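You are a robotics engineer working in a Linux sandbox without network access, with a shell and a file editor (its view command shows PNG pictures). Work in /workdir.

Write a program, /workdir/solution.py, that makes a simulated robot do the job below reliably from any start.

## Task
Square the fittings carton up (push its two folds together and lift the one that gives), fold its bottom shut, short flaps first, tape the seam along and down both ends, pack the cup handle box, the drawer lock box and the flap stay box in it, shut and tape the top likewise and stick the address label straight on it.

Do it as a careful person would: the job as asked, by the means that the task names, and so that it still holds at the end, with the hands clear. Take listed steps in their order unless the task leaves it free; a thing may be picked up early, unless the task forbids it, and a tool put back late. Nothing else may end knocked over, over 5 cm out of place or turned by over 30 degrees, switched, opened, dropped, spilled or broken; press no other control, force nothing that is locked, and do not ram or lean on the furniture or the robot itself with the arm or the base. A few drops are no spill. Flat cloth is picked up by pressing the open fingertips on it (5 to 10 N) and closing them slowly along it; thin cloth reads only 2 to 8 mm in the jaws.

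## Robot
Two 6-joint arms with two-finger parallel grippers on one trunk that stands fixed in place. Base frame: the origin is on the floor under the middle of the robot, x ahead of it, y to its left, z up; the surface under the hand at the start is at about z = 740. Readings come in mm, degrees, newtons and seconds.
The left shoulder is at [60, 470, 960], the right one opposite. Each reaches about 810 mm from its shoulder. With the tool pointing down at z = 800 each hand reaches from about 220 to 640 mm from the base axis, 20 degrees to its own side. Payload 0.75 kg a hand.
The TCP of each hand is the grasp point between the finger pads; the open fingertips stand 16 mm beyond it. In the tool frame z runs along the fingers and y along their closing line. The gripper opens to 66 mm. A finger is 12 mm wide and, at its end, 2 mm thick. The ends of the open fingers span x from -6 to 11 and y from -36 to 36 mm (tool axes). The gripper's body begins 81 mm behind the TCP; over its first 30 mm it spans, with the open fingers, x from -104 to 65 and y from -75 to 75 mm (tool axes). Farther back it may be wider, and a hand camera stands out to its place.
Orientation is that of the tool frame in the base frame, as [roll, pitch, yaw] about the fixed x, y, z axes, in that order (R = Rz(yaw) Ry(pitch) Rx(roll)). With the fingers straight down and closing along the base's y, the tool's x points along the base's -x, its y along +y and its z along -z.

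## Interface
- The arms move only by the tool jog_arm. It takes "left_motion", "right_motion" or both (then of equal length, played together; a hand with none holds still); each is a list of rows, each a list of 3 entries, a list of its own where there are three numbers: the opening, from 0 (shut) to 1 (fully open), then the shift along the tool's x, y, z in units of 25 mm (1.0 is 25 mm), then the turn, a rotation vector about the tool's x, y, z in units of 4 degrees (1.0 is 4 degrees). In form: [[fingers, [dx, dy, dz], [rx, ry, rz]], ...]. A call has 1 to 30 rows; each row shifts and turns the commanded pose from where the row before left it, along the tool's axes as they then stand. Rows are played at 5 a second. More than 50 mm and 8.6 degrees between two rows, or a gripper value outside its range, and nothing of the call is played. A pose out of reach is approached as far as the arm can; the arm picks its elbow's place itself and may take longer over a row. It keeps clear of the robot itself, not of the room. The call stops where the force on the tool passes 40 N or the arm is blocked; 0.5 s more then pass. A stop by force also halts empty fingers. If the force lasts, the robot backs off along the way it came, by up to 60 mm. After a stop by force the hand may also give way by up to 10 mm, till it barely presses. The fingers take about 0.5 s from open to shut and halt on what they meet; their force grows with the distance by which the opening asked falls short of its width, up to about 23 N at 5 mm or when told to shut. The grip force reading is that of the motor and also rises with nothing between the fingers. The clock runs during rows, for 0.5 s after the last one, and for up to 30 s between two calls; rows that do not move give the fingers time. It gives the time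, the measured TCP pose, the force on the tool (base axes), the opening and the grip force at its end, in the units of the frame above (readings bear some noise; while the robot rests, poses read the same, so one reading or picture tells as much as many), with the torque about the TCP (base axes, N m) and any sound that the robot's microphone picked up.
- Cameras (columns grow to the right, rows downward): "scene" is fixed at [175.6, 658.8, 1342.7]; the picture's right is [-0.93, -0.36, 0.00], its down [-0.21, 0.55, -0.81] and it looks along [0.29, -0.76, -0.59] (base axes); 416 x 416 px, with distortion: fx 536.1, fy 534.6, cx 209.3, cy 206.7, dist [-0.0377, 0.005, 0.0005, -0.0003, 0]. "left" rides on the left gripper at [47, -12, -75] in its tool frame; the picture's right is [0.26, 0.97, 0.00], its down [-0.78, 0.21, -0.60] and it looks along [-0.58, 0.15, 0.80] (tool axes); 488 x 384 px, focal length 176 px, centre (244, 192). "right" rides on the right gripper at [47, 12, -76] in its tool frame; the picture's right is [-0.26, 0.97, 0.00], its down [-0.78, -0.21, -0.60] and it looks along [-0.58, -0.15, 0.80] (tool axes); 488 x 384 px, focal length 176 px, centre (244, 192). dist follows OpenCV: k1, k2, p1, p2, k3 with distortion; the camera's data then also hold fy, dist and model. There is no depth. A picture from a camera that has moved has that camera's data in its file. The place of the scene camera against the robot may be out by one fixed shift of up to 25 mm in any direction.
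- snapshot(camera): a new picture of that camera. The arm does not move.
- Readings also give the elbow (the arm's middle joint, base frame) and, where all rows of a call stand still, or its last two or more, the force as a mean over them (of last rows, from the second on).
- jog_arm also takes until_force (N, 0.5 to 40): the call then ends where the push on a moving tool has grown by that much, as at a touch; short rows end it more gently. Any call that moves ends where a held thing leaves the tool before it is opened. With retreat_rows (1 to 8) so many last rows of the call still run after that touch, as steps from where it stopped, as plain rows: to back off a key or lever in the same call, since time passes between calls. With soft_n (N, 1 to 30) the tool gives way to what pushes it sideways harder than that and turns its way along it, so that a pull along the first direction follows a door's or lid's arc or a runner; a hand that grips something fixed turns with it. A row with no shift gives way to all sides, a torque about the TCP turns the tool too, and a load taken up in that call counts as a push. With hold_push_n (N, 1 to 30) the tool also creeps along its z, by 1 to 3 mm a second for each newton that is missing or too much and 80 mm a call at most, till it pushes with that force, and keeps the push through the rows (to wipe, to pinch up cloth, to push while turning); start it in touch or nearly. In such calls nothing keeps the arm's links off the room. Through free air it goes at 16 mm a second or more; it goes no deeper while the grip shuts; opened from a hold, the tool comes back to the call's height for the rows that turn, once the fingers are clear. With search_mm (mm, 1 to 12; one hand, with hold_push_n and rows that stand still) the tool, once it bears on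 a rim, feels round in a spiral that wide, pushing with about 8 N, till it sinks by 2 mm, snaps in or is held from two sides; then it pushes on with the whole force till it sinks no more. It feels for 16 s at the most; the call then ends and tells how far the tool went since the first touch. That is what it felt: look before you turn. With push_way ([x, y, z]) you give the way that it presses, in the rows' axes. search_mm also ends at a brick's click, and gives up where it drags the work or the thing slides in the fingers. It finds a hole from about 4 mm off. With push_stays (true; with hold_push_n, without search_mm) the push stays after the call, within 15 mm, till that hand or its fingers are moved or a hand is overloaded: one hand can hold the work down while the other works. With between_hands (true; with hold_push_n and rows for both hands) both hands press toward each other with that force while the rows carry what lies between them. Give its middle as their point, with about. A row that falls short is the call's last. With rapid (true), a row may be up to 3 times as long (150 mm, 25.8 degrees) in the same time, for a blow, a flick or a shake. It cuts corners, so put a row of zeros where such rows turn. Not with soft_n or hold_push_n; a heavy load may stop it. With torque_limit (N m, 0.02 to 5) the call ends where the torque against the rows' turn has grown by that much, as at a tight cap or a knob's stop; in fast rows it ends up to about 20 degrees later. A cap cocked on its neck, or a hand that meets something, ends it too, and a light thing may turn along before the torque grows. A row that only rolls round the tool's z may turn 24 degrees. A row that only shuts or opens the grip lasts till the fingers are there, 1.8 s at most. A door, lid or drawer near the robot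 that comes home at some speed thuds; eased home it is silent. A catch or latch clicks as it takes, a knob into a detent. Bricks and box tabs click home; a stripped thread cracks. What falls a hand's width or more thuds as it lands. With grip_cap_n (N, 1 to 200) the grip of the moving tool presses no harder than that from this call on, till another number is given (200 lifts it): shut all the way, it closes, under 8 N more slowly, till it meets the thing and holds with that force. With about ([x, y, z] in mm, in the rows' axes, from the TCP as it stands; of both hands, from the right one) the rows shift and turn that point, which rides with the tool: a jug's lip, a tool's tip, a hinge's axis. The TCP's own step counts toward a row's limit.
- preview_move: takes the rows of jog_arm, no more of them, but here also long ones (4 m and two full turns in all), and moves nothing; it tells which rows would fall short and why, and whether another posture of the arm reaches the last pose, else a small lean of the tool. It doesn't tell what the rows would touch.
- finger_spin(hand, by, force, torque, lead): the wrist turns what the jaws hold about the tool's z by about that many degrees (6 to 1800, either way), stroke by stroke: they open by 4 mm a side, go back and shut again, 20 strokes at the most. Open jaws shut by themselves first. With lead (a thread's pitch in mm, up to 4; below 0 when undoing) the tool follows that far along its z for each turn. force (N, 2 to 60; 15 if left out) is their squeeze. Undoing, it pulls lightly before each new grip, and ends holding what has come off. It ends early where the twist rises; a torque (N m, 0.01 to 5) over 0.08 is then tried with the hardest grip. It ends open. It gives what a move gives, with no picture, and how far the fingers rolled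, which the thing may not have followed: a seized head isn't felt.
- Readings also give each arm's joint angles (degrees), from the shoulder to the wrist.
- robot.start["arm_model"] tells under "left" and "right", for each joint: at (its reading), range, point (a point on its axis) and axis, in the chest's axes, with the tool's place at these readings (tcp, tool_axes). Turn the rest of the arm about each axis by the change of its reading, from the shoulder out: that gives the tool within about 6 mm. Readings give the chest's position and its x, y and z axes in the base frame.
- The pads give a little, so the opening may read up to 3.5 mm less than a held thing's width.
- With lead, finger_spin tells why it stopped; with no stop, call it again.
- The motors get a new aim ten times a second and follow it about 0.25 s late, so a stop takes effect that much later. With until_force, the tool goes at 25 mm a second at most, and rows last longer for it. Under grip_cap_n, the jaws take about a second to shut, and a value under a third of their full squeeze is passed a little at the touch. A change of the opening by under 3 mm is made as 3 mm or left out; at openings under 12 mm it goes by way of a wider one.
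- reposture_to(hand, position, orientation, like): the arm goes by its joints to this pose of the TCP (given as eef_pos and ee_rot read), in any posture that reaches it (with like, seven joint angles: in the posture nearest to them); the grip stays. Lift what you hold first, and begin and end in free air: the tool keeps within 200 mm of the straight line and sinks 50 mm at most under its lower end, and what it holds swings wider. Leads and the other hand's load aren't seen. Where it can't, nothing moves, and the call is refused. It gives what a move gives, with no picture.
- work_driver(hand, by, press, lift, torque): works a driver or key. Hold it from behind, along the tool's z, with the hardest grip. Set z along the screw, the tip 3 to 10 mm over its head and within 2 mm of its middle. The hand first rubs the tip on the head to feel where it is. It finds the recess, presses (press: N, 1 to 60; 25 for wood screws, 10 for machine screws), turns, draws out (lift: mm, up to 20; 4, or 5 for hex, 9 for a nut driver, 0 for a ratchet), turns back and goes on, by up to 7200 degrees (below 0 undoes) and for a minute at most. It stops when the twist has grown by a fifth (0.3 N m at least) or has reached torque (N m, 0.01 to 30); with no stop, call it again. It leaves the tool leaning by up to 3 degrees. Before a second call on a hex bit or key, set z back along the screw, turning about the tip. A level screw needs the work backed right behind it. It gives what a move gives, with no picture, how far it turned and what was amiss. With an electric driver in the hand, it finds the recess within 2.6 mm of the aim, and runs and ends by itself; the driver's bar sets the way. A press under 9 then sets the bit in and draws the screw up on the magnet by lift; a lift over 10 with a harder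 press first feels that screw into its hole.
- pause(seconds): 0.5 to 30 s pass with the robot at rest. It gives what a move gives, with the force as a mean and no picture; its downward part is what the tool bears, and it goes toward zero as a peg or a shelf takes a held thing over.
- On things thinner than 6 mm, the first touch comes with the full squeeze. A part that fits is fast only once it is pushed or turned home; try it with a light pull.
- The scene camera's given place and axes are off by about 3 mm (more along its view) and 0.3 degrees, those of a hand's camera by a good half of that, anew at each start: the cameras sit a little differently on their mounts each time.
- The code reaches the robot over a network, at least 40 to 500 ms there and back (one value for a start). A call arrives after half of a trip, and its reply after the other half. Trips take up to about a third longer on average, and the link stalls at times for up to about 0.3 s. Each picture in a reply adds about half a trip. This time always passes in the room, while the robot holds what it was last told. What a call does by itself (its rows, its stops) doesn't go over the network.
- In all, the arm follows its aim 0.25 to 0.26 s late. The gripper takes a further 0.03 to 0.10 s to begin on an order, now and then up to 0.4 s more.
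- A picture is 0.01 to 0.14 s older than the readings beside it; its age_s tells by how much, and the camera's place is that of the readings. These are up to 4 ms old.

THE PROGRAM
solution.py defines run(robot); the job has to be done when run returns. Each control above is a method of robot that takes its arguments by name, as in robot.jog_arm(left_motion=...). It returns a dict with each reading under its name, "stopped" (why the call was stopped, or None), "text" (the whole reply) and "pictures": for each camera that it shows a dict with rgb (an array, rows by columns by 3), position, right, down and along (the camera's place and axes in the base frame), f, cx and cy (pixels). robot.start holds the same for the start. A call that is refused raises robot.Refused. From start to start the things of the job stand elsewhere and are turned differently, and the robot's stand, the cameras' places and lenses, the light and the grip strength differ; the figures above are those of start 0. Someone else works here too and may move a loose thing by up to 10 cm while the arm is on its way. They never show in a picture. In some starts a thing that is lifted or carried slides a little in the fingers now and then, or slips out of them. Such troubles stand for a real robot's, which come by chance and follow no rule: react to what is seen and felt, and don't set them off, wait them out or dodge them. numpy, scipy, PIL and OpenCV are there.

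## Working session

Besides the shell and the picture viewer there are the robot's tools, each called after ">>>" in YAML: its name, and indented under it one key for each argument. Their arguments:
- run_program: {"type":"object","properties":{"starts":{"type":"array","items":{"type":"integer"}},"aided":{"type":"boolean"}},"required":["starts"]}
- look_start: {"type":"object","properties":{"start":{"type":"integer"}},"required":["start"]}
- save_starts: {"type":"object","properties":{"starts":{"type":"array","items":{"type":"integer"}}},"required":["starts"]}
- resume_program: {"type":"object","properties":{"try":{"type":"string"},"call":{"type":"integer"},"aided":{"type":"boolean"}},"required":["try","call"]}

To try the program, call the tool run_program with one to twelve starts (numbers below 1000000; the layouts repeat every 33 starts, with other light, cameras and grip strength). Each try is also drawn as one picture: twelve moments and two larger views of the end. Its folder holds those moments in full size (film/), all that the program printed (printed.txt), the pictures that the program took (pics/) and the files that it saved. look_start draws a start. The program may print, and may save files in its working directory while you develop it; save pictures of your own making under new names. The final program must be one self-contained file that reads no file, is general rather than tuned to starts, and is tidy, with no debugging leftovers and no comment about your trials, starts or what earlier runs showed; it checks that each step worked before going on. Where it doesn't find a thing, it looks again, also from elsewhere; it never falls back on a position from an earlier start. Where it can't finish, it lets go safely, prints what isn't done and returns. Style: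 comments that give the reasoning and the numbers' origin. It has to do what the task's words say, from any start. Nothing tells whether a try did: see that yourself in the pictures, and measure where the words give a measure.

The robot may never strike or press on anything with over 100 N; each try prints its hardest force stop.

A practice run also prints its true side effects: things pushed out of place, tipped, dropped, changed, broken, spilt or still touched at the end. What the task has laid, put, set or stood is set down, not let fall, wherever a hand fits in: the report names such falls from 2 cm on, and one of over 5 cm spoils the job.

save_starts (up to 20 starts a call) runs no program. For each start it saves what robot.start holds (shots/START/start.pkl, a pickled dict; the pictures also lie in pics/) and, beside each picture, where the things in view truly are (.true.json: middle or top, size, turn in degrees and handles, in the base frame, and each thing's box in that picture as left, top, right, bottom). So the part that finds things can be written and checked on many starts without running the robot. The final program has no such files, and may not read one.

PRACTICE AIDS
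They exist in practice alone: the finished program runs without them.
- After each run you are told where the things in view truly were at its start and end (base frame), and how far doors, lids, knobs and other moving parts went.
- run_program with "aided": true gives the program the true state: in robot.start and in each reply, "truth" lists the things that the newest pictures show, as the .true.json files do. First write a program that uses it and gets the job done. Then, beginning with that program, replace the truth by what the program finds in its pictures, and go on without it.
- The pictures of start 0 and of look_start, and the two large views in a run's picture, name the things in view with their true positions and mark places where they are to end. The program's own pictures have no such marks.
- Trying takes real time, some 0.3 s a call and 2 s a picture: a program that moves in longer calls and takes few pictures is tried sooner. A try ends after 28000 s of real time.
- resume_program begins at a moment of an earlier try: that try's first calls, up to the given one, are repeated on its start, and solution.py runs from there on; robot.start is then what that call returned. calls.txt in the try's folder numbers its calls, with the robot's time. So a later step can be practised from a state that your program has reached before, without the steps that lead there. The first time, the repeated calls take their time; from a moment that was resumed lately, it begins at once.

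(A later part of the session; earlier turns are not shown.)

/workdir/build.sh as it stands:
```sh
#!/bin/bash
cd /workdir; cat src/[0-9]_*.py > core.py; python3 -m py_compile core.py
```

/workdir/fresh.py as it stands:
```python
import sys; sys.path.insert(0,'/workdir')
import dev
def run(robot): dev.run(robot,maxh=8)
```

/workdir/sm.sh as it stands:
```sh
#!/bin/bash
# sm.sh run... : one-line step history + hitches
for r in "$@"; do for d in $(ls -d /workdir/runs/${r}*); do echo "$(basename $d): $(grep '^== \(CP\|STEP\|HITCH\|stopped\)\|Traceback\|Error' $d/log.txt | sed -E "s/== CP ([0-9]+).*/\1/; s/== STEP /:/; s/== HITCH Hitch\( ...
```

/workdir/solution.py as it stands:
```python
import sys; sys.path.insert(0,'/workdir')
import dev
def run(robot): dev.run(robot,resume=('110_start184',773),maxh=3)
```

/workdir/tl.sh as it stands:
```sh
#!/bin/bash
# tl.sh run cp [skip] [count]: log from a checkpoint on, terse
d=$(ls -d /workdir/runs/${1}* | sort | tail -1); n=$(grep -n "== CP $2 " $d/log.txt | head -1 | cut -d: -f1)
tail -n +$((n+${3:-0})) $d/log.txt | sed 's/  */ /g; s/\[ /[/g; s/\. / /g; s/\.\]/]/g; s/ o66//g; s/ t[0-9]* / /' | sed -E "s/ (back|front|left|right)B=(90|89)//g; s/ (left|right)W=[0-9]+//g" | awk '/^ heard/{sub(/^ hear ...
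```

>>> resume_program:
  try: "110_start184"
  call: 773
  aided: true

```text
start 184: the program ran to its end; ended at 1696 s after 67 calls; force stops 9, the hardest at 53 N; side effects: fittings carton front bottom is still touched; carton handles was dropped, not set down; picture: runs/114_start184/film.png
truly, at the start (base frame, mm): cup handle box middle [286.0, 41.0, 761.0], turned 112.0 degrees; fittings carton inside top [385.0, -189.0, 818.0], turned -118.0 degrees; drawer lock box middle [401.0, 3.0, 760.0], turned -12.0 degrees; flap stay box middle [524.0, 20.0, 757.0], turned -176.0 degrees; address label middle [539.0, 165.0, 815.0], turned -118.0 degrees; fittings carton back wall middle [353.0, -342.0, 751.0], turned to 178.0 degrees (shut 90.0, open 0.0); fittings carton back top flap middle [431.0, -384.0, 751.0], turned to 0.0 degrees (shut 90.0, open 0.0); fittings carton right wall middle [336.0, -373.0, 744.0], turned to 2.0 degrees (shut 90.0, open 0.0); fittings carton back bottom flap middle [275.0, -300.0, 751.0], turned to 0.0 degrees (shut 90.0, open 0.0); fittings carton right top flap middle [411.0, -413.0, 744.0], turned to -0.0 degrees (shut 90.0, open 0.0); fittings carton right bottom flap middle [262.0, -332.0, 744.0], turned to -0.0 degrees (shut 90.0, open 0.0); fittings carton left wall middle [441.0, -179.0, 748.0], turned to 2.0 degrees (shut 90.0, open 0.0); fittings carton front top flap middle [503.0, -252.0, 742.0], turned to 0.0 degrees (shut 90.0, open 0.0); fittings carton left top flap middle [516.0, -220.0, 748.0], turned to 0.0 degrees (shut 90.0, open 0.0); fittings carton front bottom flap middle [346.0, -168.0, 742.0], turned to 0.0 degrees (shut 90.0, open 0.0); fittings carton left bottom flap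 middle [366.0, -139.0, 748.0], turned to 0.0 degrees (shut 90.0, open 0.0)
truly, at the end (base frame, mm): fittings carton middle [439.0, -132.0, 866.0], turned -27.0 degrees; cup handle box middle [288.0, -4.0, 761.0], turned 175.0 degrees; fittings carton inside top [474.0, -63.0, 911.0], turned -27.0 degrees; drawer lock box middle [343.0, 225.0, 760.0], turned 90.0 degrees; address label middle [539.0, 165.0, 815.0], turned -118.0 degrees; fittings carton front bottom flap middle [455.0, -99.0, 930.0], turned to 70.5 degrees (shut 90.0, open 0.0); fittings carton right bottom flap middle [543.0, -97.0, 911.0], turned to 92.5 degrees (shut 90.0, open 0.0); fittings carton left bottom flap middle [411.0, -32.0, 911.0], turned to 92.6 degrees (shut 90.0, open 0.0); fittings carton back bottom flap middle [506.0, -15.0, 950.0], turned to 30.1 degrees (shut 90.0, open 0.0); fittings carton right wall middle [576.0, -116.0, 866.0], turned to 87.4 degrees (shut 90.0, open 0.0); fittings carton back wall middle [515.0, 2.0, 866.0], turned to 92.6 degrees (shut 90.0, open 0.0); fittings carton front top flap middle [437.0, -134.0, 778.0], turned to -4.6 degrees (shut 90.0, open 0.0); fittings carton left wall middle [377.0, -13.0, 866.0], turned to 87.4 degrees (shut 90.0, open 0.0); fittings carton right top flap middle [576.0, -116.0, 781.0], turned to 1.0 degrees (shut 90.0, open 0.0); leaflet middle [731.0, -219.0, 873.0], turned -86.0 degrees; label feeder middle [562.0, 153.0, 777.0], turned -118.0 degrees
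truly, parts that move: fittings carton back wall turns from 90 (shut) to 0 (open) degrees: 178 at the start, 45 to 178 on the way, 92.6 at the end; fittings carton back top flap turns from 90 (shut) to 0 (open) degrees: 0 at the start, -19.9 to 19.9 on the way, 7.3 at the end; fittings carton right wall turns from 90 (shut) to 0 (open) degrees: 2 at the start, 2 to 135 on the way, 87.4 at the end; fittings carton back bottom flap turns from 90 (shut) to 0 (open) degrees: 0 at the start, -0.1 to 90.5 on the way, 30.1 at the end; fittings carton right top flap turns from 90 (shut) to 0 (open) degrees: -0 at the start, -0.2 to 3.2 on the way, 1 at the end; fittings carton right bottom flap turns from 90 (shut) to 0 (open) degrees: -0 at the start, -0 to 164.4 on the way, 92.5 at the end; fittings carton left wall turns from 90 (shut) to 0 (open) degrees: 2 at the start, 2 to 135 on the way, 87.4 at the end; fittings carton front top flap turns from 90 (shut) to 0 (open) degrees: 0 at the start, -19.6 to 19.9 on the way, -4.6 at the end
next step: row 9 (row 9: the arm would meet the robot's body; short by 10.0 mm and 5.0 degrees)
fold long flaps: the carton has been moved
fold long flaps: the carton has been moved
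fold long flaps: the carton has been moved
```

```bash
cd /workdir && for r in 111 112 113 114; do echo $r; ./sm.sh ${r}_start184 | cut -c1-400; wc -l runs/${r}_start184/calls.txt; done; sed -n '770,776p' runs/110_start184/calls.txt | cut -c1-150; head -3 runs/114_start184/calls.txt | cut -c1-150
```

```text
111
111_start184: 
797 runs/111_start184/calls.txt
112
112_start184: 
811 runs/112_start184/calls.txt
113
113_start184: 107:square == stopped 
153 runs/113_start184/calls.txt
114
114_start184: 773  !!"row 9 (row 9: the arm would meet the robot's body; short by 10.0 mm and 5.0 degrees)"  785:long  !!'the carton has been moved'  803:long 815:long  !!'the carton has been moved'  832:long  !!'the carton has been moved'  == stopped 
839 runs/114_start184/calls.txt
770 1590.5 s jog_arm
771 1595.8 s jog_arm
772 1597.7 s jog_arm
773 1599.8 s jog_arm
774 1602.1 s jog_arm
775 1606.2 s reposture_to
776 1609.1 s jog_arm
1 0.2 s snapshot
2 0.8 s snapshot
3 3.1 s jog_arm
```

```bash
cd /workdir && ./build.sh && cp fresh.py solution.py
```

```text
(no output)
```

>>> run_program:
  starts: [203,217,190,191,192,193,194,195]
  aided: true

```text
start 203: the program ran to its end; ended at 1396 s after 700 calls; force stops 0; side effects: none; picture: runs/115_start203/film.png
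truly, at the start (base frame, mm): fittings carton middle [405.0, -193.0, 742.0], turned -90.0 degrees; cup handle box middle [394.0, 197.0, 761.0], turned 21.0 degrees; fittings carton inside top [360.0, -193.0, 818.0], turned -90.0 degrees; drawer lock box middle [341.0, -8.0, 760.0], turned 105.0 degrees; flap stay box middle [228.0, 40.0, 757.0], turned -82.0 degrees; address label middle [450.0, 22.0, 815.0], turned -95.0 degrees; fittings carton back top flap middle [493.0, -343.0, 751.0], turned to 0.0 degrees (shut 90.0, open 0.0); fittings carton back wall middle [404.0, -343.0, 751.0], turned to 178.0 degrees (shut 90.0, open 0.0); label feeder middle [476.0, 20.0, 777.0], turned -95.0 degrees; fittings carton front top flap middle [494.0, -193.0, 742.0], turned to 0.0 degrees (shut 90.0, open 0.0); fittings carton back bottom flap middle [315.0, -342.0, 751.0], turned to 0.0 degrees (shut 90.0, open 0.0); fittings carton left top flap middle [490.0, -158.0, 748.0], turned to 0.0 degrees (shut 90.0, open 0.0); fittings carton left wall middle [405.0, -158.0, 748.0], turned to 2.0 degrees (shut 90.0, open 0.0); leaflet middle [689.0, -205.0, 873.0], turned -91.0 degrees; fittings carton front bottom flap middle [316.0, -192.0, 742.0], turned to 0.0 degrees (shut 90.0, open 0.0); fittings carton left bottom flap middle [320.0, -157.0, 748.0], turned to 0.0 degrees (shut 90.0, open 0.0)
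truly, at the end (base frame, mm): fittings carton middle [417.0, -117.0, 792.0], turned -62.0 degrees; address label middle [377.0, -128.0, 845.0], turned -151.0 degrees; red tape gun middle [406.0, -555.0, 769.0], turned 12.0 degrees; fittings carton right top flap middle [385.0, -218.0, 839.0], turned to 90.3 degrees (shut 90.0, open 0.0); fittings carton right wall middle [403.0, -252.0, 792.0], turned to 89.5 degrees (shut 90.0, open 0.0); fittings carton back top flap middle [316.0, -172.0, 843.0], turned to 90.0 degrees (shut 90.0, open 0.0); fittings carton back wall middle [283.0, -191.0, 792.0], turned to 90.5 degrees (shut 90.0, open 0.0); fittings carton front top flap middle [384.0, -135.0, 843.0], turned to 90.2 degrees (shut 90.0, open 0.0); fittings carton back bottom flap middle [316.0, -172.0, 742.0], turned to 90.0 degrees (shut 90.0, open 0.0); fittings carton left top flap middle [315.0, -89.0, 839.0], turned to 90.0 degrees (shut 90.0, open 0.0); fittings carton front bottom flap middle [384.0, -135.0, 742.0], turned to 90.0 degrees (shut 90.0, open 0.0); label feeder middle [476.0, 20.0, 777.0], turned -95.0 degrees
truly, parts that move: fittings carton back top flap turns from 90 (shut) to 0 (open) degrees: 0 at the start, -1.8 to 90.4 on the way, 90 at the end; fittings carton back wall turns from 90 (shut) to 0 (open) degrees: 178 at the start, 45 to 178 on the way, 90.5 at the end; fittings carton front top flap turns from 90 (shut) to 0 (open) degrees: 0 at the start, -0.6 to 90.3 on the way, 90.2 at the end; fittings carton back bottom flap turns from 90 (shut) to 0 (open) degrees: 0 at the start, -1.5 to 90.4 on the way, 90 at the end; fittings carton left top flap turns from 90 (shut) to 0 (open) degrees: 0 at the start, 0 to 159.8 on the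 way, 90 at the end; fittings carton left wall turns from 90 (shut) to 0 (open) degrees: 2 at the start, 2 to 135 on the way, 89.5 at the end; fittings carton front bottom flap turns from 90 (shut) to 0 (open) degrees: 0 at the start, -3.4 to 90.4 on the way, 90 at the end; fittings carton left bottom flap turns from 90 (shut) to 0 (open) degrees: 0 at the start, 0 to 162.6 on the way, 89.7 at the end
roll: row 4 (row 4: the arm would meet the robot's body; short by 13.0 mm and 2.0 degrees)

start 217: the program ran to its end; ended at 1159 s after 604 calls; force stops 0; side effects: none; picture: runs/115_start217/film.png
truly, at the start (base frame, mm): cup handle box middle [286.0, 41.0, 761.0], turned 112.0 degrees; fittings carton inside top [385.0, -189.0, 818.0], turned -118.0 degrees; drawer lock box middle [401.0, 3.0, 760.0], turned -12.0 degrees; flap stay box middle [524.0, 20.0, 757.0], turned -176.0 degrees; address label middle [539.0, 165.0, 815.0], turned -118.0 degrees; fittings carton back top flap middle [431.0, -384.0, 751.0], turned to 0.0 degrees (shut 90.0, open 0.0); fittings carton back wall middle [353.0, -342.0, 751.0], turned to 178.0 degrees (shut 90.0, open 0.0); fittings carton right top flap middle [411.0, -413.0, 744.0], turned to -0.0 degrees (shut 90.0, open 0.0); fittings carton right wall middle [336.0, -373.0, 744.0], turned to 2.0 degrees (shut 90.0, open 0.0); fittings carton front top flap middle [503.0, -252.0, 742.0], turned to 0.0 degrees (shut 90.0, open 0.0); fittings carton back bottom flap middle [275.0, -300.0, 751.0], turned to 0.0 degrees (shut 90.0, open 0.0); fittings carton left top flap middle [516.0, -220.0, 748.0], turned to 0.0 degrees (shut 90.0, open 0.0); fittings carton left wall middle [441.0,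 -179.0, 748.0], turned to 2.0 degrees (shut 90.0, open 0.0); fittings carton right bottom flap middle [262.0, -332.0, 744.0], turned to -0.0 degrees (shut 90.0, open 0.0); fittings carton front bottom flap middle [346.0, -168.0, 742.0], turned to 0.0 degrees (shut 90.0, open 0.0); fittings carton left bottom flap middle [366.0, -139.0, 748.0], turned to 0.0 degrees (shut 90.0, open 0.0)
truly, at the end (base frame, mm): fittings carton middle [411.0, -65.0, 792.0], turned -40.0 degrees; address label middle [377.0, -96.0, 845.0], turned -129.0 degrees; red tape gun middle [505.0, -571.0, 769.0], turned 14.0 degrees; fittings carton back top flap middle [338.0, -155.0, 843.0], turned to 90.1 degrees (shut 90.0, open 0.0); fittings carton right top flap middle [419.0, -172.0, 838.0], turned to 92.1 degrees (shut 90.0, open 0.0); fittings carton back wall middle [313.0, -184.0, 792.0], turned to 90.4 degrees (shut 90.0, open 0.0); fittings carton right wall middle [448.0, -196.0, 792.0], turned to 89.6 degrees (shut 90.0, open 0.0); label feeder middle [562.0, 153.0, 777.0], turned -118.0 degrees; fittings carton front top flap middle [386.0, -95.0, 843.0], turned to 90.3 degrees (shut 90.0, open 0.0); fittings carton left top flap middle [305.0, -78.0, 839.0], turned to 90.6 degrees (shut 90.0, open 0.0)
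truly, parts that move: fittings carton back top flap turns from 90 (shut) to 0 (open) degrees: 0 at the start, -0.8 to 90.5 on the way, 90.1 at the end; fittings carton back wall turns from 90 (shut) to 0 (open) degrees: 178 at the start, 45 to 178 on the way, 90.4 at the end; fittings carton right top flap turns from 90 (shut) to 0 (open) degrees: -0 at the start, -0 to 165.4 on the way, 92.1 at the end; fittings carton right wall turns from 90 (shut) to 0 (open) degrees: 2 at the start, 2 to 135 on the way, 89.6 at the end; fittings carton front top flap turns from 90 (shut) to 0 (open) degrees: 0 at the start, 0 to 90.5 on the way, 90.3 at the end; fittings carton back bottom flap turns from 90 (shut) to 0 (open) degrees: 0 at the start, 0 to 90.7 on the way, 90 at the end; fittings carton left top flap turns from 90 (shut) to 0 (open) degrees: 0 at the start, 0 to 161.4 on the way, 90.6 at the end; fittings carton left wall turns from 90 (shut) to 0 (open) degrees: 2 at the start, 2 to 135 on the way, 89.6 at the end
park: the cup handle box has been moved

start 190: the program ran to its end; ended at 993 s after 465 calls; force stops 0; side effects: none; picture: runs/115_start190/film.png
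truly, at the start (base frame, mm): fittings carton middle [487.0, -102.0, 742.0], turned -98.0 degrees; cup handle box middle [355.0, 371.0, 761.0], turned 85.0 degrees; fittings carton inside top [443.0, -96.0, 818.0], turned -98.0 degrees; drawer lock box middle [350.0, 166.0, 760.0], turned 48.0 degrees; flap stay box middle [506.0, 83.0, 757.0], turned -3.0 degrees; address label middle [698.0, 192.0, 815.0], turned -90.0 degrees; fittings carton front bottom flap middle [399.0, -91.0, 742.0], turned to 0.0 degrees (shut 90.0, open 0.0); fittings carton left bottom flap middle [407.0, -56.0, 748.0], turned to 0.0 degrees (shut 90.0, open 0.0); fittings carton back bottom flap middle [379.0, -239.0, 751.0], turned to 0.0 degrees (shut 90.0, open 0.0); fittings carton left wall middle [492.0, -68.0, 748.0], turned to 2.0 degrees (shut 90.0, open 0.0); fittings carton right bottom flap middle [378.0, -274.0, 744.0], turned to -0.0 degrees (shut 90.0, open 0.0); fittings carton back wall middle [467.0, -251.0, 751.0], turned to 178.0 degrees (shut 90.0, open 0.0); label feeder middle [724.0, 192.0, 777.0], turned -90.0 degrees; fittings carton right wall middle [462.0, -286.0, 744.0], turned to 2.0 degrees (shut 90.0, open 0.0); fittings carton left top flap middle [576.0, -79.0, 748.0], turned to 0.0 degrees (shut 90.0, open 0.0); fittings carton front top flap middle [575.0, -114.0, 742.0], turned to 0.0 degrees (shut 90.0, open 0.0)
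truly, at the end (base frame, mm): fittings carton middle [439.0, 3.0, 792.0], turned -90.0 degrees; cup handle box middle [368.0, 1.0, 805.0], turned 179.0 degrees; address label middle [698.0, 192.0, 815.0], turned -90.0 degrees; fittings carton right top flap middle [363.0, -110.0, 877.0], turned to 0.0 degrees (shut 90.0, open 0.0); fittings carton back top flap middle [286.0, 0.0, 881.0], turned to 0.2 degrees (shut 90.0, open 0.0); fittings carton front top flap middle [439.0, 3.0, 881.0], turned to 0.1 degrees (shut 90.0, open 0.0); fittings carton right wall middle [363.0, -110.0, 792.0], turned to 89.0 degrees (shut 90.0, open 0.0); fittings carton left top flap middle [362.0, 112.0, 877.0], turned to 1.5 degrees (shut 90.0, open 0.0); fittings carton back wall middle [286.0, 0.0, 792.0], turned to 91.0 degrees (shut 90.0, open 0.0); fittings carton right bottom flap middle [362.0, -72.0, 746.0], turned to 90.0 degrees (shut 90.0, open 0.0); fittings carton back bottom flap middle [324.0, 0.0, 742.0], turned to 90.1 degrees (shut 90.0, open 0.0); fittings carton left wall middle [362.0, 113.0, 792.0], turned to 89.0 degrees (shut 90.0, open 0.0); fittings carton left bottom flap middle [363.0, 75.0, 746.0], turned to 90.0 degrees (shut 90.0, open 0.0)
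truly, parts that move: fittings carton front bottom flap turns from 90 (shut) to 0 (open) degrees: 0 at the start, -1.6 to 90.6 on the way, 90.3 at the end; fittings carton left bottom flap turns from 90 (shut) to 0 (open) degrees: 0 at the start, 0 to 164.8 on the way, 90 at the end; fittings carton back bottom flap turns from 90 (shut) to 0 (open) degrees: 0 at the start, 0 to 90.5 on the way, 90.1 at the end; fittings carton left wall turns from 90 (shut) to 0 (open) degrees: 2 at the start, 2 to 135 on the way, 89 at the end; fittings carton right bottom flap turns from 90 (shut) to 0 (open) degrees: -0 at the start, -0 to 163.8 on the way, 90 at the end; fittings carton back wall turns from 90 (shut) to 0 (open) degrees: 178 at the start, 45 to 178 on the way, 91 at the end; fittings carton right wall turns from 90 (shut) to 0 (open) degrees: 2 at the start, 2 to 135 on the way, 89 at the end; fittings carton left top flap turns from 90 (shut) to 0 (open) degrees: 0 at the start, 0 to 3.7 on the way, 1.5 at the end
pack: the right hand can't work at [440.  -2. 964.]
pack: the right hand can't work at [441.  -1. 964.]
pack: the right hand can't work at [441.  -1. 964.]
pack: the right hand can't work at [441.  -0. 964.]
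pack: the right hand can't work at [441.  -1. 964.]
pack: the right hand can't work at [441.  -1. 964.]
pack: the right hand can't work at [441.   0. 964.]
pack: the right hand can't work at [441.  -1. 964.]
pack: the right hand can't work at [441.  -1. 964.]

start 191: the program ran to its end; ended at 1299 s after 727 calls; force stops 0; side effects: none; picture: runs/115_start191/film.png
truly, at the start (base frame, mm): cup handle box middle [363.0, 191.0, 761.0], turned -86.0 degrees; fittings carton inside top [398.0, -162.0, 818.0], turned -101.0 degrees; drawer lock box middle [253.0, 61.0, 760.0], turned -75.0 degrees; flap stay box middle [379.0, 70.0, 757.0], turned -146.0 degrees; address label middle [473.0, 221.0, 815.0], turned -110.0 degrees; fittings carton left bottom flap middle [366.0, -120.0, 748.0], turned to 0.0 degrees (shut 90.0, open 0.0); fittings carton front bottom flap middle [355.0, -154.0, 742.0], turned to 0.0 degrees (shut 90.0, open 0.0); fittings carton left wall middle [449.0, -136.0, 748.0], turned to 2.0 degrees (shut 90.0, open 0.0); fittings carton back bottom flap middle [326.0, -301.0, 751.0], turned to 0.0 degrees (shut 90.0, open 0.0); label feeder middle [498.0, 212.0, 777.0], turned -110.0 degrees; fittings carton left top flap middle [532.0, -153.0, 748.0], turned to 0.0 degrees (shut 90.0, open 0.0); fittings carton back wall middle [413.0, -318.0, 751.0], turned to 178.0 degrees (shut 90.0, open 0.0); fittings carton front top flap middle [529.0, -188.0, 742.0], turned to 0.0 degrees (shut 90.0, open 0.0); fittings carton right wall middle [407.0, -352.0, 744.0], turned to 2.0 degrees (shut 90.0, open 0.0); fittings carton back top flap middle [501.0, -335.0, 751.0], turned to 0.0 degrees (shut 90.0, open 0.0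); leaflet middle [709.0, -117.0, 873.0], turned -83.0 degrees
truly, at the end (base frame, mm): fittings carton middle [411.0, -118.0, 792.0], turned -64.0 degrees; address label middle [365.0, -130.0, 845.0], turned -154.0 degrees; fittings carton right top flap middle [374.0, -220.0, 838.0], turned to 91.5 degrees (shut 90.0, open 0.0); fittings carton right wall middle [392.0, -254.0, 792.0], turned to 88.6 degrees (shut 90.0, open 0.0); red tape gun middle [423.0, -606.0, 769.0], turned -1.0 degrees; label feeder middle [498.0, 212.0, 777.0], turned -110.0 degrees; fittings carton back top flap middle [309.0, -172.0, 843.0], turned to 89.9 degrees (shut 90.0, open 0.0); fittings carton back wall middle [274.0, -189.0, 792.0], turned to 91.4 degrees (shut 90.0, open 0.0); fittings carton front top flap middle [376.0, -135.0, 843.0], turned to 90.4 degrees (shut 90.0, open 0.0); fittings carton left top flap middle [311.0, -87.0, 838.0], turned to 92.0 degrees (shut 90.0, open 0.0); fittings carton left wall middle [293.0, -53.0, 792.0], turned to 88.6 degrees (shut 90.0, open 0.0)
truly, parts that move: fittings carton left bottom flap turns from 90 (shut) to 0 (open) degrees: 0 at the start, 0 to 163.2 on the way, 89.7 at the end; fittings carton front bottom flap turns from 90 (shut) to 0 (open) degrees: 0 at the start, -3.3 to 90.5 on the way, 90 at the end; fittings carton left wall turns from 90 (shut) to 0 (open) degrees: 2 at the start, 2 to 135 on the way, 88.6 at the end; fittings carton back bottom flap turns from 90 (shut) to 0 (open) degrees: 0 at the start, -1.5 to 90.4 on the way, 90 at the end; fittings carton left top flap turns from 90 (shut) to 0 (open) degrees: 0 at the start, 0 to 164.5 on the way, 92 at the end; fittings carton back wall turns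 from 90 (shut) to 0 (open) degrees: 178 at the start, 45 to 178 on the way, 91.4 at the end; fittings carton front top flap turns from 90 (shut) to 0 (open) degrees: 0 at the start, -0.1 to 90.4 on the way, 90.4 at the end; fittings carton right wall turns from 90 (shut) to 0 (open) degrees: 2 at the start, 2 to 135 on the way, 88.6 at the end
square: the carton has been moved
square: the carton has been moved
tape: the thing has left the fingers
tape: the roller has lost the carton

start 192: the program ran to its end; ended at 1028 s after 573 calls; force stops 0; side effects: none; picture: runs/115_start192/film.png
truly, at the start (base frame, mm): fittings carton middle [380.0, -155.0, 742.0], turned -90.0 degrees; cup handle box middle [277.0, 168.0, 761.0], turned 119.0 degrees; fittings carton inside top [335.0, -155.0, 818.0], turned -90.0 degrees; drawer lock box middle [398.0, 225.0, 760.0], turned -78.0 degrees; flap stay box middle [404.0, 70.0, 757.0], turned -167.0 degrees; address label middle [505.0, 140.0, 815.0], turned -90.0 degrees; fittings carton left bottom flap middle [295.0, -120.0, 748.0], turned to 0.0 degrees (shut 90.0, open 0.0); fittings carton left wall middle [380.0, -120.0, 748.0], turned to 2.0 degrees (shut 90.0, open 0.0); fittings carton front bottom flap middle [291.0, -155.0, 742.0], turned to 0.0 degrees (shut 90.0, open 0.0); fittings carton left top flap middle [465.0, -120.0, 748.0], turned to 0.0 degrees (shut 90.0, open 0.0); fittings carton front top flap middle [469.0, -155.0, 742.0], turned to 0.0 degrees (shut 90.0, open 0.0); fittings carton back bottom flap middle [291.0, -305.0, 751.0], turned to 0.0 degrees (shut 90.0, open 0.0); label feeder middle [531.0, 140.0, 777.0], turned -90.0 degrees; fittings carton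 back wall middle [380.0, -305.0, 751.0], turned to 178.0 degrees (shut 90.0, open 0.0); fittings carton right bottom flap middle [295.0, -340.0, 744.0], turned to -0.0 degrees (shut 90.0, open 0.0); fittings carton right wall middle [380.0, -340.0, 744.0], turned to 2.0 degrees (shut 90.0, open 0.0)
truly, at the end (base frame, mm): fittings carton middle [410.0, -70.0, 792.0], turned -40.0 degrees; address label middle [378.0, -100.0, 845.0], turned -129.0 degrees; red tape gun middle [391.0, -565.0, 769.0], turned 11.0 degrees; fittings carton back top flap middle [337.0, -160.0, 843.0], turned to 90.1 degrees (shut 90.0, open 0.0); fittings carton right top flap middle [418.0, -177.0, 837.0], turned to 93.1 degrees (shut 90.0, open 0.0); fittings carton back wall middle [313.0, -189.0, 792.0], turned to 90.7 degrees (shut 90.0, open 0.0); fittings carton right wall middle [447.0, -201.0, 792.0], turned to 89.3 degrees (shut 90.0, open 0.0); label feeder middle [531.0, 140.0, 777.0], turned -90.0 degrees; fittings carton front top flap middle [385.0, -99.0, 843.0], turned to 90.5 degrees (shut 90.0, open 0.0); fittings carton left top flap middle [305.0, -82.0, 837.0], turned to 93.8 degrees (shut 90.0, open 0.0)
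truly, parts that move: fittings carton left bottom flap turns from 90 (shut) to 0 (open) degrees: 0 at the start, 0 to 164.7 on the way, 89.7 at the end; fittings carton left wall turns from 90 (shut) to 0 (open) degrees: 2 at the start, 2 to 135 on the way, 89.3 at the end; fittings carton front bottom flap turns from 90 (shut) to 0 (open) degrees: 0 at the start, -4.5 to 90.5 on the way, 90 at the end; fittings carton left top flap turns from 90 (shut) to 0 (open) degrees: 0 at the start, 0 to 165.5 on the way, 93.8 at the end; fittings carton front top flap turns from 90 (shut) to 0 (open) degrees: 0 at the start, -0.1 to 90.5 on the way, 90.5 at the end; fittings carton back bottom flap turns from 90 (shut) to 0 (open) degrees: 0 at the start, 0 to 90.5 on the way, 90 at the end; fittings carton back wall turns from 90 (shut) to 0 (open) degrees: 178 at the start, 45 to 178 on the way, 90.7 at the end; fittings carton right bottom flap turns from 90 (shut) to 0 (open) degrees: -0 at the start, -0 to 166.3 on the way, 89.7 at the end

start 193: the program ran to its end; ended at 1201 s after 632 calls; force stops 0; side effects: none; picture: runs/115_start193/film.png
truly, at the start (base frame, mm): fittings carton middle [340.0, -164.0, 742.0], turned -72.0 degrees; cup handle box middle [301.0, 233.0, 761.0], turned 107.0 degrees; fittings carton inside top [298.0, -178.0, 818.0], turned -72.0 degrees; drawer lock box middle [361.0, 8.0, 760.0], turned 176.0 degrees; flap stay box middle [536.0, -19.0, 757.0], turned -111.0 degrees; address label middle [465.0, 164.0, 815.0], turned -92.0 degrees; fittings carton left wall middle [329.0, -131.0, 748.0], turned to 2.0 degrees (shut 90.0, open 0.0); fittings carton left bottom flap middle [248.0, -158.0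, 748.0], turned to 0.0 degrees (shut 90.0, open 0.0); fittings carton left top flap middle [409.0, -104.0, 748.0], turned to 0.0 degrees (shut 90.0, open 0.0); fittings carton front bottom flap middle [256.0, -192.0, 742.0], turned to 0.0 degrees (shut 90.0, open 0.0); fittings carton front top flap middle [424.0, -136.0, 742.0], turned to 0.0 degrees (shut 90.0, open 0.0); label feeder middle [491.0, 163.0, 777.0], turned -92.0 degrees; fittings carton back wall middle [388.0, -306.0, 751.0], turned to 178.0 degrees (shut 90.0, open 0.0); fittings carton back bottom flap middle [303.0, -334.0, 751.0], turned to 0.0 degrees (shut 90.0, open 0.0); fittings carton back top flap middle [472.0, -278.0, 751.0], turned to 0.0 degrees (shut 90.0, open 0.0); fittings carton right wall middle [399.0, -340.0, 744.0], turned to 2.0 degrees (shut 90.0, open 0.0)
truly, at the end (base frame, mm): fittings carton middle [410.0, -70.0, 792.0], turned -39.0 degrees; address label middle [377.0, -97.0, 845.0], turned -128.0 degrees; red tape gun middle [454.0, -597.0, 769.0], turned -8.0 degrees; fittings carton back top flap middle [337.0, -160.0, 843.0], turned to 90.2 degrees (shut 90.0, open 0.0); fittings carton right top flap middle [418.0, -176.0, 837.0], turned to 93.2 degrees (shut 90.0, open 0.0); fittings carton back wall middle [313.0, -189.0, 792.0], turned to 90.1 degrees (shut 90.0, open 0.0); label feeder middle [491.0, 163.0, 777.0], turned -92.0 degrees; fittings carton right wall middle [448.0, -200.0, 792.0], turned to 89.9 degrees (shut 90.0, open 0.0); fittings carton front top flap middle [386.0, -100.0, 843.0], turned to 90.4 degrees (shut 90.0, open 0.0); fittings carton left top flap middle [304.0, -83.0, 837.0], turned to 93.5 degrees (shut 90.0, open 0.0)
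truly, parts that move: fittings carton left wall turns from 90 (shut) to 0 (open) degrees: 2 at the start, 2 to 135 on the way, 89.9 at the end; fittings carton left bottom flap turns from 90 (shut) to 0 (open) degrees: 0 at the start, 0 to 163.6 on the way, 89.7 at the end; fittings carton left top flap turns from 90 (shut) to 0 (open) degrees: 0 at the start, 0 to 163.4 on the way, 93.5 at the end; fittings carton front bottom flap turns from 90 (shut) to 0 (open) degrees: 0 at the start, -3.1 to 90.5 on the way, 90 at the end; fittings carton front top flap turns from 90 (shut) to 0 (open) degrees: 0 at the start, -0.4 to 90.5 on the way, 90.4 at the end; fittings carton back wall turns from 90 (shut) to 0 (open) degrees: 178 at the start, 45 to 178 on the way, 90.1 at the end; fittings carton back bottom flap turns from 90 (shut) to 0 (open) degrees: 0 at the start, 0 to 90.5 on the way, 90 at the end; fittings carton back top flap turns from 90 (shut) to 0 (open) degrees: 0 at the start, -2 to 90.6 on the way, 90.2 at the end

start 194: the program ran to its end; ended at 1110 s after 564 calls; force stops 0; side effects: none; picture: runs/115_start194/film.png
truly, at the start (base frame, mm): cup handle box middle [353.0, 236.0, 761.0], turned 88.0 degrees; fittings carton inside top [464.0, -176.0, 818.0], turned -133.0 degrees; drawer lock box middle [356.0, 62.0, 760.0], turned -110.0 degrees; flap stay box middle [569.0, 4.0, 757.0], turned 168.0 degrees; address label middle [623.0, 165.0, 815.0], turned -72.0 degrees; fittings carton back wall middle [395.0, -316.0, 751.0], turned to 178.0 degrees (shut 90.0, open 0.0); fittings carton back bottom flap middle [330.0, -256.0, 751.0], turned to 0.0 degrees (shut 90.0, open 0.0); fittings carton back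 top flap middle [460.0, -376.0, 751.0], turned to 0.0 degrees (shut 90.0, open 0.0); fittings carton right wall middle [371.0, -342.0, 744.0], turned to 2.0 degrees (shut 90.0, open 0.0); fittings carton left wall middle [520.0, -180.0, 748.0], turned to 2.0 degrees (shut 90.0, open 0.0); fittings carton right bottom flap middle [309.0, -284.0, 744.0], turned to -0.0 degrees (shut 90.0, open 0.0); fittings carton right top flap middle [434.0, -399.0, 744.0], turned to -0.0 degrees (shut 90.0, open 0.0); fittings carton front bottom flap middle [431.0, -146.0, 742.0], turned to 0.0 degrees (shut 90.0, open 0.0); fittings carton front top flap middle [562.0, -266.0, 742.0], turned to 0.0 degrees (shut 90.0, open 0.0); fittings carton left bottom flap middle [458.0, -122.0, 748.0], turned to 0.0 degrees (shut 90.0, open 0.0); fittings carton left top flap middle [583.0, -237.0, 748.0], turned to 0.0 degrees (shut 90.0, open 0.0)
truly, at the end (base frame, mm): fittings carton middle [418.0, -67.0, 792.0], turned -43.0 degrees; address label middle [386.0, -95.0, 845.0], turned -132.0 degrees; red tape gun middle [490.0, -566.0, 769.0], turned 23.0 degrees; fittings carton back top flap middle [342.0, -154.0, 843.0], turned to 90.1 degrees (shut 90.0, open 0.0); fittings carton right top flap middle [421.0, -175.0, 837.0], turned to 92.7 degrees (shut 90.0, open 0.0); fittings carton back wall middle [316.0, -183.0, 792.0], turned to 91.5 degrees (shut 90.0, open 0.0); fittings carton right wall middle [449.0, -200.0, 792.0], turned to 88.5 degrees (shut 90.0, open 0.0); fittings carton front top flap middle [392.0, -95.0, 843.0], turned to 90.3 degrees (shut 90.0, open 0.0); fittings carton left top flap middle [313.0, -74.0, 839.0], turned to 90.7 degrees (shut 90.0,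 open 0.0); fittings carton left wall middle [284.0, -49.0, 792.0], turned to 88.5 degrees (shut 90.0, open 0.0); label feeder middle [648.0, 172.0, 777.0], turned -72.0 degrees
truly, parts that move: fittings carton back wall turns from 90 (shut) to 0 (open) degrees: 178 at the start, 45 to 178 on the way, 91.5 at the end; fittings carton back bottom flap turns from 90 (shut) to 0 (open) degrees: 0 at the start, -1.5 to 90.4 on the way, 90 at the end; fittings carton back top flap turns from 90 (shut) to 0 (open) degrees: 0 at the start, -2 to 90.4 on the way, 90.1 at the end; fittings carton right wall turns from 90 (shut) to 0 (open) degrees: 2 at the start, 2 to 135 on the way, 88.5 at the end; fittings carton left wall turns from 90 (shut) to 0 (open) degrees: 2 at the start, 2 to 135 on the way, 88.5 at the end; fittings carton right bottom flap turns from 90 (shut) to 0 (open) degrees: -0 at the start, -0 to 160.6 on the way, 89.7 at the end; fittings carton right top flap turns from 90 (shut) to 0 (open) degrees: -0 at the start, -0 to 162.8 on the way, 92.7 at the end; fittings carton front bottom flap turns from 90 (shut) to 0 (open) degrees: 0 at the start, -1.6 to 90.4 on the way, 90 at the end

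start 195: the program ran to its end; ended at 1040 s after 548 calls; force stops 0; side effects: none; picture: runs/115_start195/film.png
truly, at the start (base frame, mm): fittings carton middle [380.0, -155.0, 742.0], turned -90.0 degrees; cup handle box middle [278.0, 141.0, 761.0], turned -115.0 degrees; fittings carton inside top [335.0, -155.0, 818.0], turned -90.0 degrees; drawer lock box middle [369.0, 248.0, 760.0], turned -100.0 degrees; flap stay box middle [473.0, 21.0, 757.0], turned 179.0 degrees; address label middle [505.0, 140.0, 815.0], turned -90.0 degrees; label feeder middle [531.0, 140.0, 777.0], turned -90.0 degrees; fittings carton back wall middle [380.0, -305.0, 751.0], turned to 178.0 degrees (shut 90.0, open 0.0); fittings carton left wall middle [380.0, -120.0, 748.0], turned to 2.0 degrees (shut 90.0, open 0.0); fittings carton back bottom flap middle [291.0, -305.0, 751.0], turned to 0.0 degrees (shut 90.0, open 0.0); fittings carton front bottom flap middle [291.0, -155.0, 742.0], turned to 0.0 degrees (shut 90.0, open 0.0); fittings carton left bottom flap middle [295.0, -120.0, 748.0], turned to 0.0 degrees (shut 90.0, open 0.0); fittings carton back top flap middle [469.0, -305.0, 751.0], turned to 0.0 degrees (shut 90.0, open 0.0); fittings carton front top flap middle [469.0, -155.0, 742.0], turned to 0.0 degrees (shut 90.0, open 0.0); fittings carton left top flap middle [465.0, -120.0, 748.0], turned to 0.0 degrees (shut 90.0, open 0.0); leaflet middle [739.0, -230.0, 873.0], turned -90.0 degrees
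truly, at the end (base frame, mm): fittings carton middle [412.0, -67.0, 792.0], turned -41.0 degrees; address label middle [377.0, -92.0, 846.0], turned -131.0 degrees; red tape gun middle [402.0, -566.0, 769.0], turned 10.0 degrees; fittings carton back top flap middle [338.0, -156.0, 843.0], turned to 90.0 degrees (shut 90.0, open 0.0); fittings carton right top flap middle [418.0, -175.0, 839.0], turned to 90.8 degrees (shut 90.0, open 0.0); fittings carton back wall middle [313.0, -185.0, 792.0], turned to 91.1 degrees (shut 90.0, open 0.0); fittings carton right wall middle [447.0, -200.0, 792.0], turned to 88.9 degrees (shut 90.0, open 0.0); label feeder middle [531.0, 140.0, 777.0], turned -90.0 degrees; fittings carton front top flap middle [387.0, -96.0, 843.0], turned to 90.3 degrees (shut 90.0, open 0.0); fittings carton left top flap middle [307.0, -77.0, 839.0], turned to 90.2 degrees (shut 90.0, open 0.0); fittings carton left wall middle [278.0, -53.0, 792.0], turned to 88.9 degrees (shut 90.0, open 0.0)
truly, parts that move: fittings carton back wall turns from 90 (shut) to 0 (open) degrees: 178 at the start, 45 to 178 on the way, 91.1 at the end; fittings carton left wall turns from 90 (shut) to 0 (open) degrees: 2 at the start, 2 to 135 on the way, 88.9 at the end; fittings carton back bottom flap turns from 90 (shut) to 0 (open) degrees: 0 at the start, 0 to 90.4 on the way, 90 at the end; fittings carton front bottom flap turns from 90 (shut) to 0 (open) degrees: 0 at the start, -3.3 to 90.4 on the way, 90 at the end; fittings carton left bottom flap turns from 90 (shut) to 0 (open) degrees: 0 at the start, 0 to 162.5 on the way, 89.7 at the end; fittings carton back top flap turns from 90 (shut) to 0 (open) degrees: 0 at the start, -1.1 to 90.4 on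 the way, 90 at the end; fittings carton front top flap turns from 90 (shut) to 0 (open) degrees: 0 at the start, 0 to 90.4 on the way, 90.3 at the end; fittings carton left top flap turns from 90 (shut) to 0 (open) degrees: 0 at the start, 0 to 159.9 on the way, 90.2 at the end
```

```bash
cd /workdir; ./sm.sh 115_start190 115_start191 | cut -c1-900; grep -n "Traceback" -A14 runs/115_start190/log.txt | head -40 | cut -c1-170; grep -n "HITCH" runs/115_start190/log.txt | head -3 | cut -c1-200
```

```text
115_start190: 67:square 80:square 104:roll 122:short 140:long 152:long 169:tape 221:roll 234:roll 245:roll 257:roll 269:pack 281:pack 312:pack 318:pack 344:pack 350:pack 381:pack  !!"the right hand can't work at [440.  -2. 964.]"  391:pack  !!"the right hand can't work at [441.  -1. 964.]"  401:pack  !!"the right hand can't work at [441.  -1. 964.]"  411:pack  !!"the right hand can't work at [441.  -0. 964.]"  421:pack  !!"the right hand can't work at [441.  -1. 964.]"  431:pack  !!"the right hand can't work at [441.  -1. 964.]"  441:pack  !!"the right hand can't work at [441.   0. 964.]"  451:pack  !!"the right hand can't work at [441.  -1. 964.]"  461:pack  !!"the right hand can't work at [441.  -1. 964.]"  == stopped 
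115_start191: 101:square 113:square  !!'the carton has been moved'  128:square 142:square  !!'the carton has been moved'  157:square 180:roll 197:short 215:long 227:long 244:tape  !!'the thing has left the fingers'  304:roll 318:roll 332:roll 348:roll 363:pack 381:pack 412:pack 418:pack 449:pack 455:pack 484:pack 490:short 500:long 512:long 524:long 536:long 553:tape 567:tape  !!'the roller has lost the carton'  653:address 672:address 707:None 
395:== HITCH Hitch("the right hand can't work at [440.  -2. 964.]")
407:== HITCH Hitch("the right hand can't work at [441.  -1. 964.]")
419:== HITCH Hitch("the right hand can't work at [441.  -1. 964.]")
```

```bash
cd /workdir && W=200 ./tl.sh 115_start190 344 0 60 | cut -c1-200; cat tmp/off.py
```

```text
== CP 344 t725
#345 l [365 114 1023] e[2 2 3] F[2 -2 0] | r [362 -125 1023] e[2 -2 1] F[-2 -1 0]
 find_carton [363.5 -0.3 89.5 90 0 0 0 0 1 ] agree 0.91 in[363 3 748] -90 backW=91 leftT=2
== STEP pack
#348 r [310 -450 1000] e[-2 -1 -2] F[-2 0 -1]
#349 l [370 0 944] e[3 2 2] F[-4 6 -1]
 find_carton [364.8 -3.1 90 90 0 0 0 0 1 ] agree 0.93 in[363 3 748] -90 backW=91 leftT=2
 find_box [387.8 -24.5 178.6 85 52 40 ] agree 0.95 blue true [384.0, -22.0, 766.0] -1.0 5
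== CP 350 t738
== STEP pack
#351 r [310 -450 1010] e[1 -1 -1] F[0 0 -2]
#352 r [310 -450 1000] e[1 -1 0] F[0 -1 2]
#353 l [370 0 944] e[3 1 2] F[-2 3 -1]
#354 l [370 -3 944] e[3 2 3] F[-5 6 -2]
 find_carton [365.1 -3.1 90.2 90 0 0 0 0 1 ] agree 0.92 in[363 3 748] -90 backW=91 leftT=2
 find_box [352 318.7 92.2 100 42 55 ] agree 0.84 green true [355.0, 371.0, 761.0] 85.0 0
#356 l [370 -3 950] e[3 2 2] F[-3 6 -2]
#357 l [310 330 1000] e[2 1 5] F[1 -1 0]
#358 l [351 374 931] e[2 2 5] F[0 -1 1]
 find_box [363.3 367.3 84.5 100 55 42 ] agree 0.96 green true [355.0, 371.0, 761.0] 85.0 0
#360 r [363 -236 1054] e[1 -2 -1] F[-2 -1 0]
#361 l [362 355 877] e[3 2 4] F[-2 1 0]
#362 l [362 355 827] e[3 2 4] F[2 1 2]
 find_box [362.2 367.9 84.7 100 55 42 ] agree 0.98 green true [355.0, 371.0, 761.0] 85.0 0
#364 l [361 356 789] e[0 0 0] F[1 0 1]
#365 l [361 356 789] e[0 0 0] F[1 0 1]
#366 l [361 356 757] e[1 0 0] F[1 0 2]
#367 l [361 356 757] e[0 0 0] F[2 0 9] o55
#368 l [378 -3 985] e[-4 -1 -7] F[-3 6 -4] o55
 still_there 1.0 agree 0.98 [-1 0.3 0.5]
#371 l [378 -3 857] e[3 1 1] F[-4 5 -2] o55
#372 l [378 -3 857] e[1 -1 1] F[-3 6 -3] o55
#373 l [378 -3 857] e[1 0 1] F[0 1 -2] o55
#374 l [378 -3 857] e[2 0 -1] F[2 -1 -2] o55
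#375 l [378 -3 820] e[1 3 1] F[0 -1 0] o55
#376 l [378 -3 820] e[-1 2 -2] F[2 0 -1] o55
#377 l [378 -3 820] e[-1 1 -2] F[-1 0 -2] o55
#378 l [378 -3 820] e[-1 1 -1] F[-3 6 -3] o55
#379 l [378 -3 806] e[1 -2 5] F[0 0 -1] o55
#380 l [378 -3 806] e[1 -2 4] F[0 0 1] o63
#381 l [378 -3 985] e[-1 -1 8] F[0 0 -2] o63
== CP 381 t797
#382 l [364 117 1023] e[0 1 10] F[-3 2 -1] o63 | r [363 -123 1023] e[3 -1 1] F[-1 -2 0]
 find_carton [363.5 -0.8 269.5 90 0 0 0 0 1 ] agree 0.88 in[363 3 748] -90 backW=91 leftT=2
== STEP pack
#385 l [310 330 1000] e[1 -2 8] F[3 -2 0] o63
== HITCH Hitch("the right hand can't work at [440 -2 964]")
#386 l [311 328 1008] e[-2 1 -1] F[1 -1 1] o63
#387 r [366 -123 1024] e[0 0 -6] F[-1 -1 0]
#388 l [310 329 1073] e[-1 1 -2] F[-1 0 -2] o63
#389 r [365 -156 1077] e[-1 0 -7] F[1 1 -2]
#390 l [310 330 1000] e[-2 1 -3] F[1 0 1] o63
#391 r [310 -450 1000] e[-3 0 -4] F[0 0 1]
== CP 391 t820
#392 l [365 119 1023] e[-3 1 -8] F[-3 2 -1] o63 | r [362 -120 1023] e[-1 -2 -8] F[-2 -2 -1]
 find_carton [364 -0.1 269.3 90 0 0 0 0 1 ] agree 0.90 in[363 3 748] -90 backW=91 leftT=2
== STEP pack
#395 l [310 330 1000] e[-2 1 -3] F[3 -2 1] o63
== HITCH Hitch("the right hand can't work at [441 -1 964]")
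#396 l [308 331 997] e[-1 1 -1] F[1 -1 1] o63
"""offline helpers"""
import sys; sys.path.insert(0,'/workdir')
import dev, core, numpy as np, cv2, time, pickle, glob, json
from core import *
class Stub:
    def __init__(s,start): s.start=start
def replay(run,upto=10**9):
    """body, list of (n,view,truth)"""
    L=dev.load(run); b=Body(Stub(L[0][3])); out=[]; T={}
    for n,name,k,r in L:
        if n>upto: break
        for t in r.get('truth') or []: T[t['name']]=t
        if 'left_eef_pos' in r: b.reply=r
        for cam,pic in (r.get('pictures') or {}).items():
            if cam!='scene':
                a=b.left if cam=='left' else b.right
                v=View(pic,a,b); v.n=n; v.truth=dict(T); v.fresh={t['name']:t for t in r.get('truth') or []}; out.append(v)
    return b,out
def mont(ims,name,cols=4,sc=1):
    ims=[cv2.resize(a,None,fx=sc,fy=sc,interpolation=cv2.INTER_AREA if sc<1 else cv2.INTER_CUBIC) for a in ims]
    ims=[np.dstack([a]*3) if a.ndim==2 else a for a in ims]
    H=max(a.shape[0] for a in ims); W=max(a.shape[1] for a in ims); M=np.zeros(((len(ims)+cols-1)//cols*H,cols*W,3),np.uint8)
    for i,a in enumerate(ims): M[i//cols*H:i//cols*H+a.shape[0],i%cols*W:i%cols*W+a.shape[1]]=a
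    cv2.imwrite('/workdir/tmp/'+name+'.png',M[:,:,::-1])
def views(run,cp=None,cprun=None):
    """views of a run by call number, with the calibration of a checkpoint"""
    fs=sorted(glob.glob(f'/workdir/runs/{cprun or run}*/cp/{cp or "*"}.pkl')); job=pickle.load(open(fs[0],'rb')); b=job.body; out={}; T={}
    for n,name,k,r in dev.load(run):
        for t in r.get('truth') or []: T[t['name']]=t
        if 'left_eef_pos' in r: b.reply=r
        if name=='snapshot':
            cam=k['camera']
            if cam!='scene':
                v=View(r['pictures'][cam],b.left if cam=='left' else b.right,b); v.truth=dict(T); out[n]=v
    return job,out
def over(v,parts,covers=(),col=(0,255,0),a=None):
    a=v.rgb.copy() if a is None else a; cv2.drawContours(a,cv2.findContours(v.outline(parts,covers),cv2.RETR_LIST,cv2.CHAIN_APPROX_NONE)[0],-1,col,1); return a
def lay(l): return ((np.clip(l,-1,1)+1)*127).astype(np.uint8)
```

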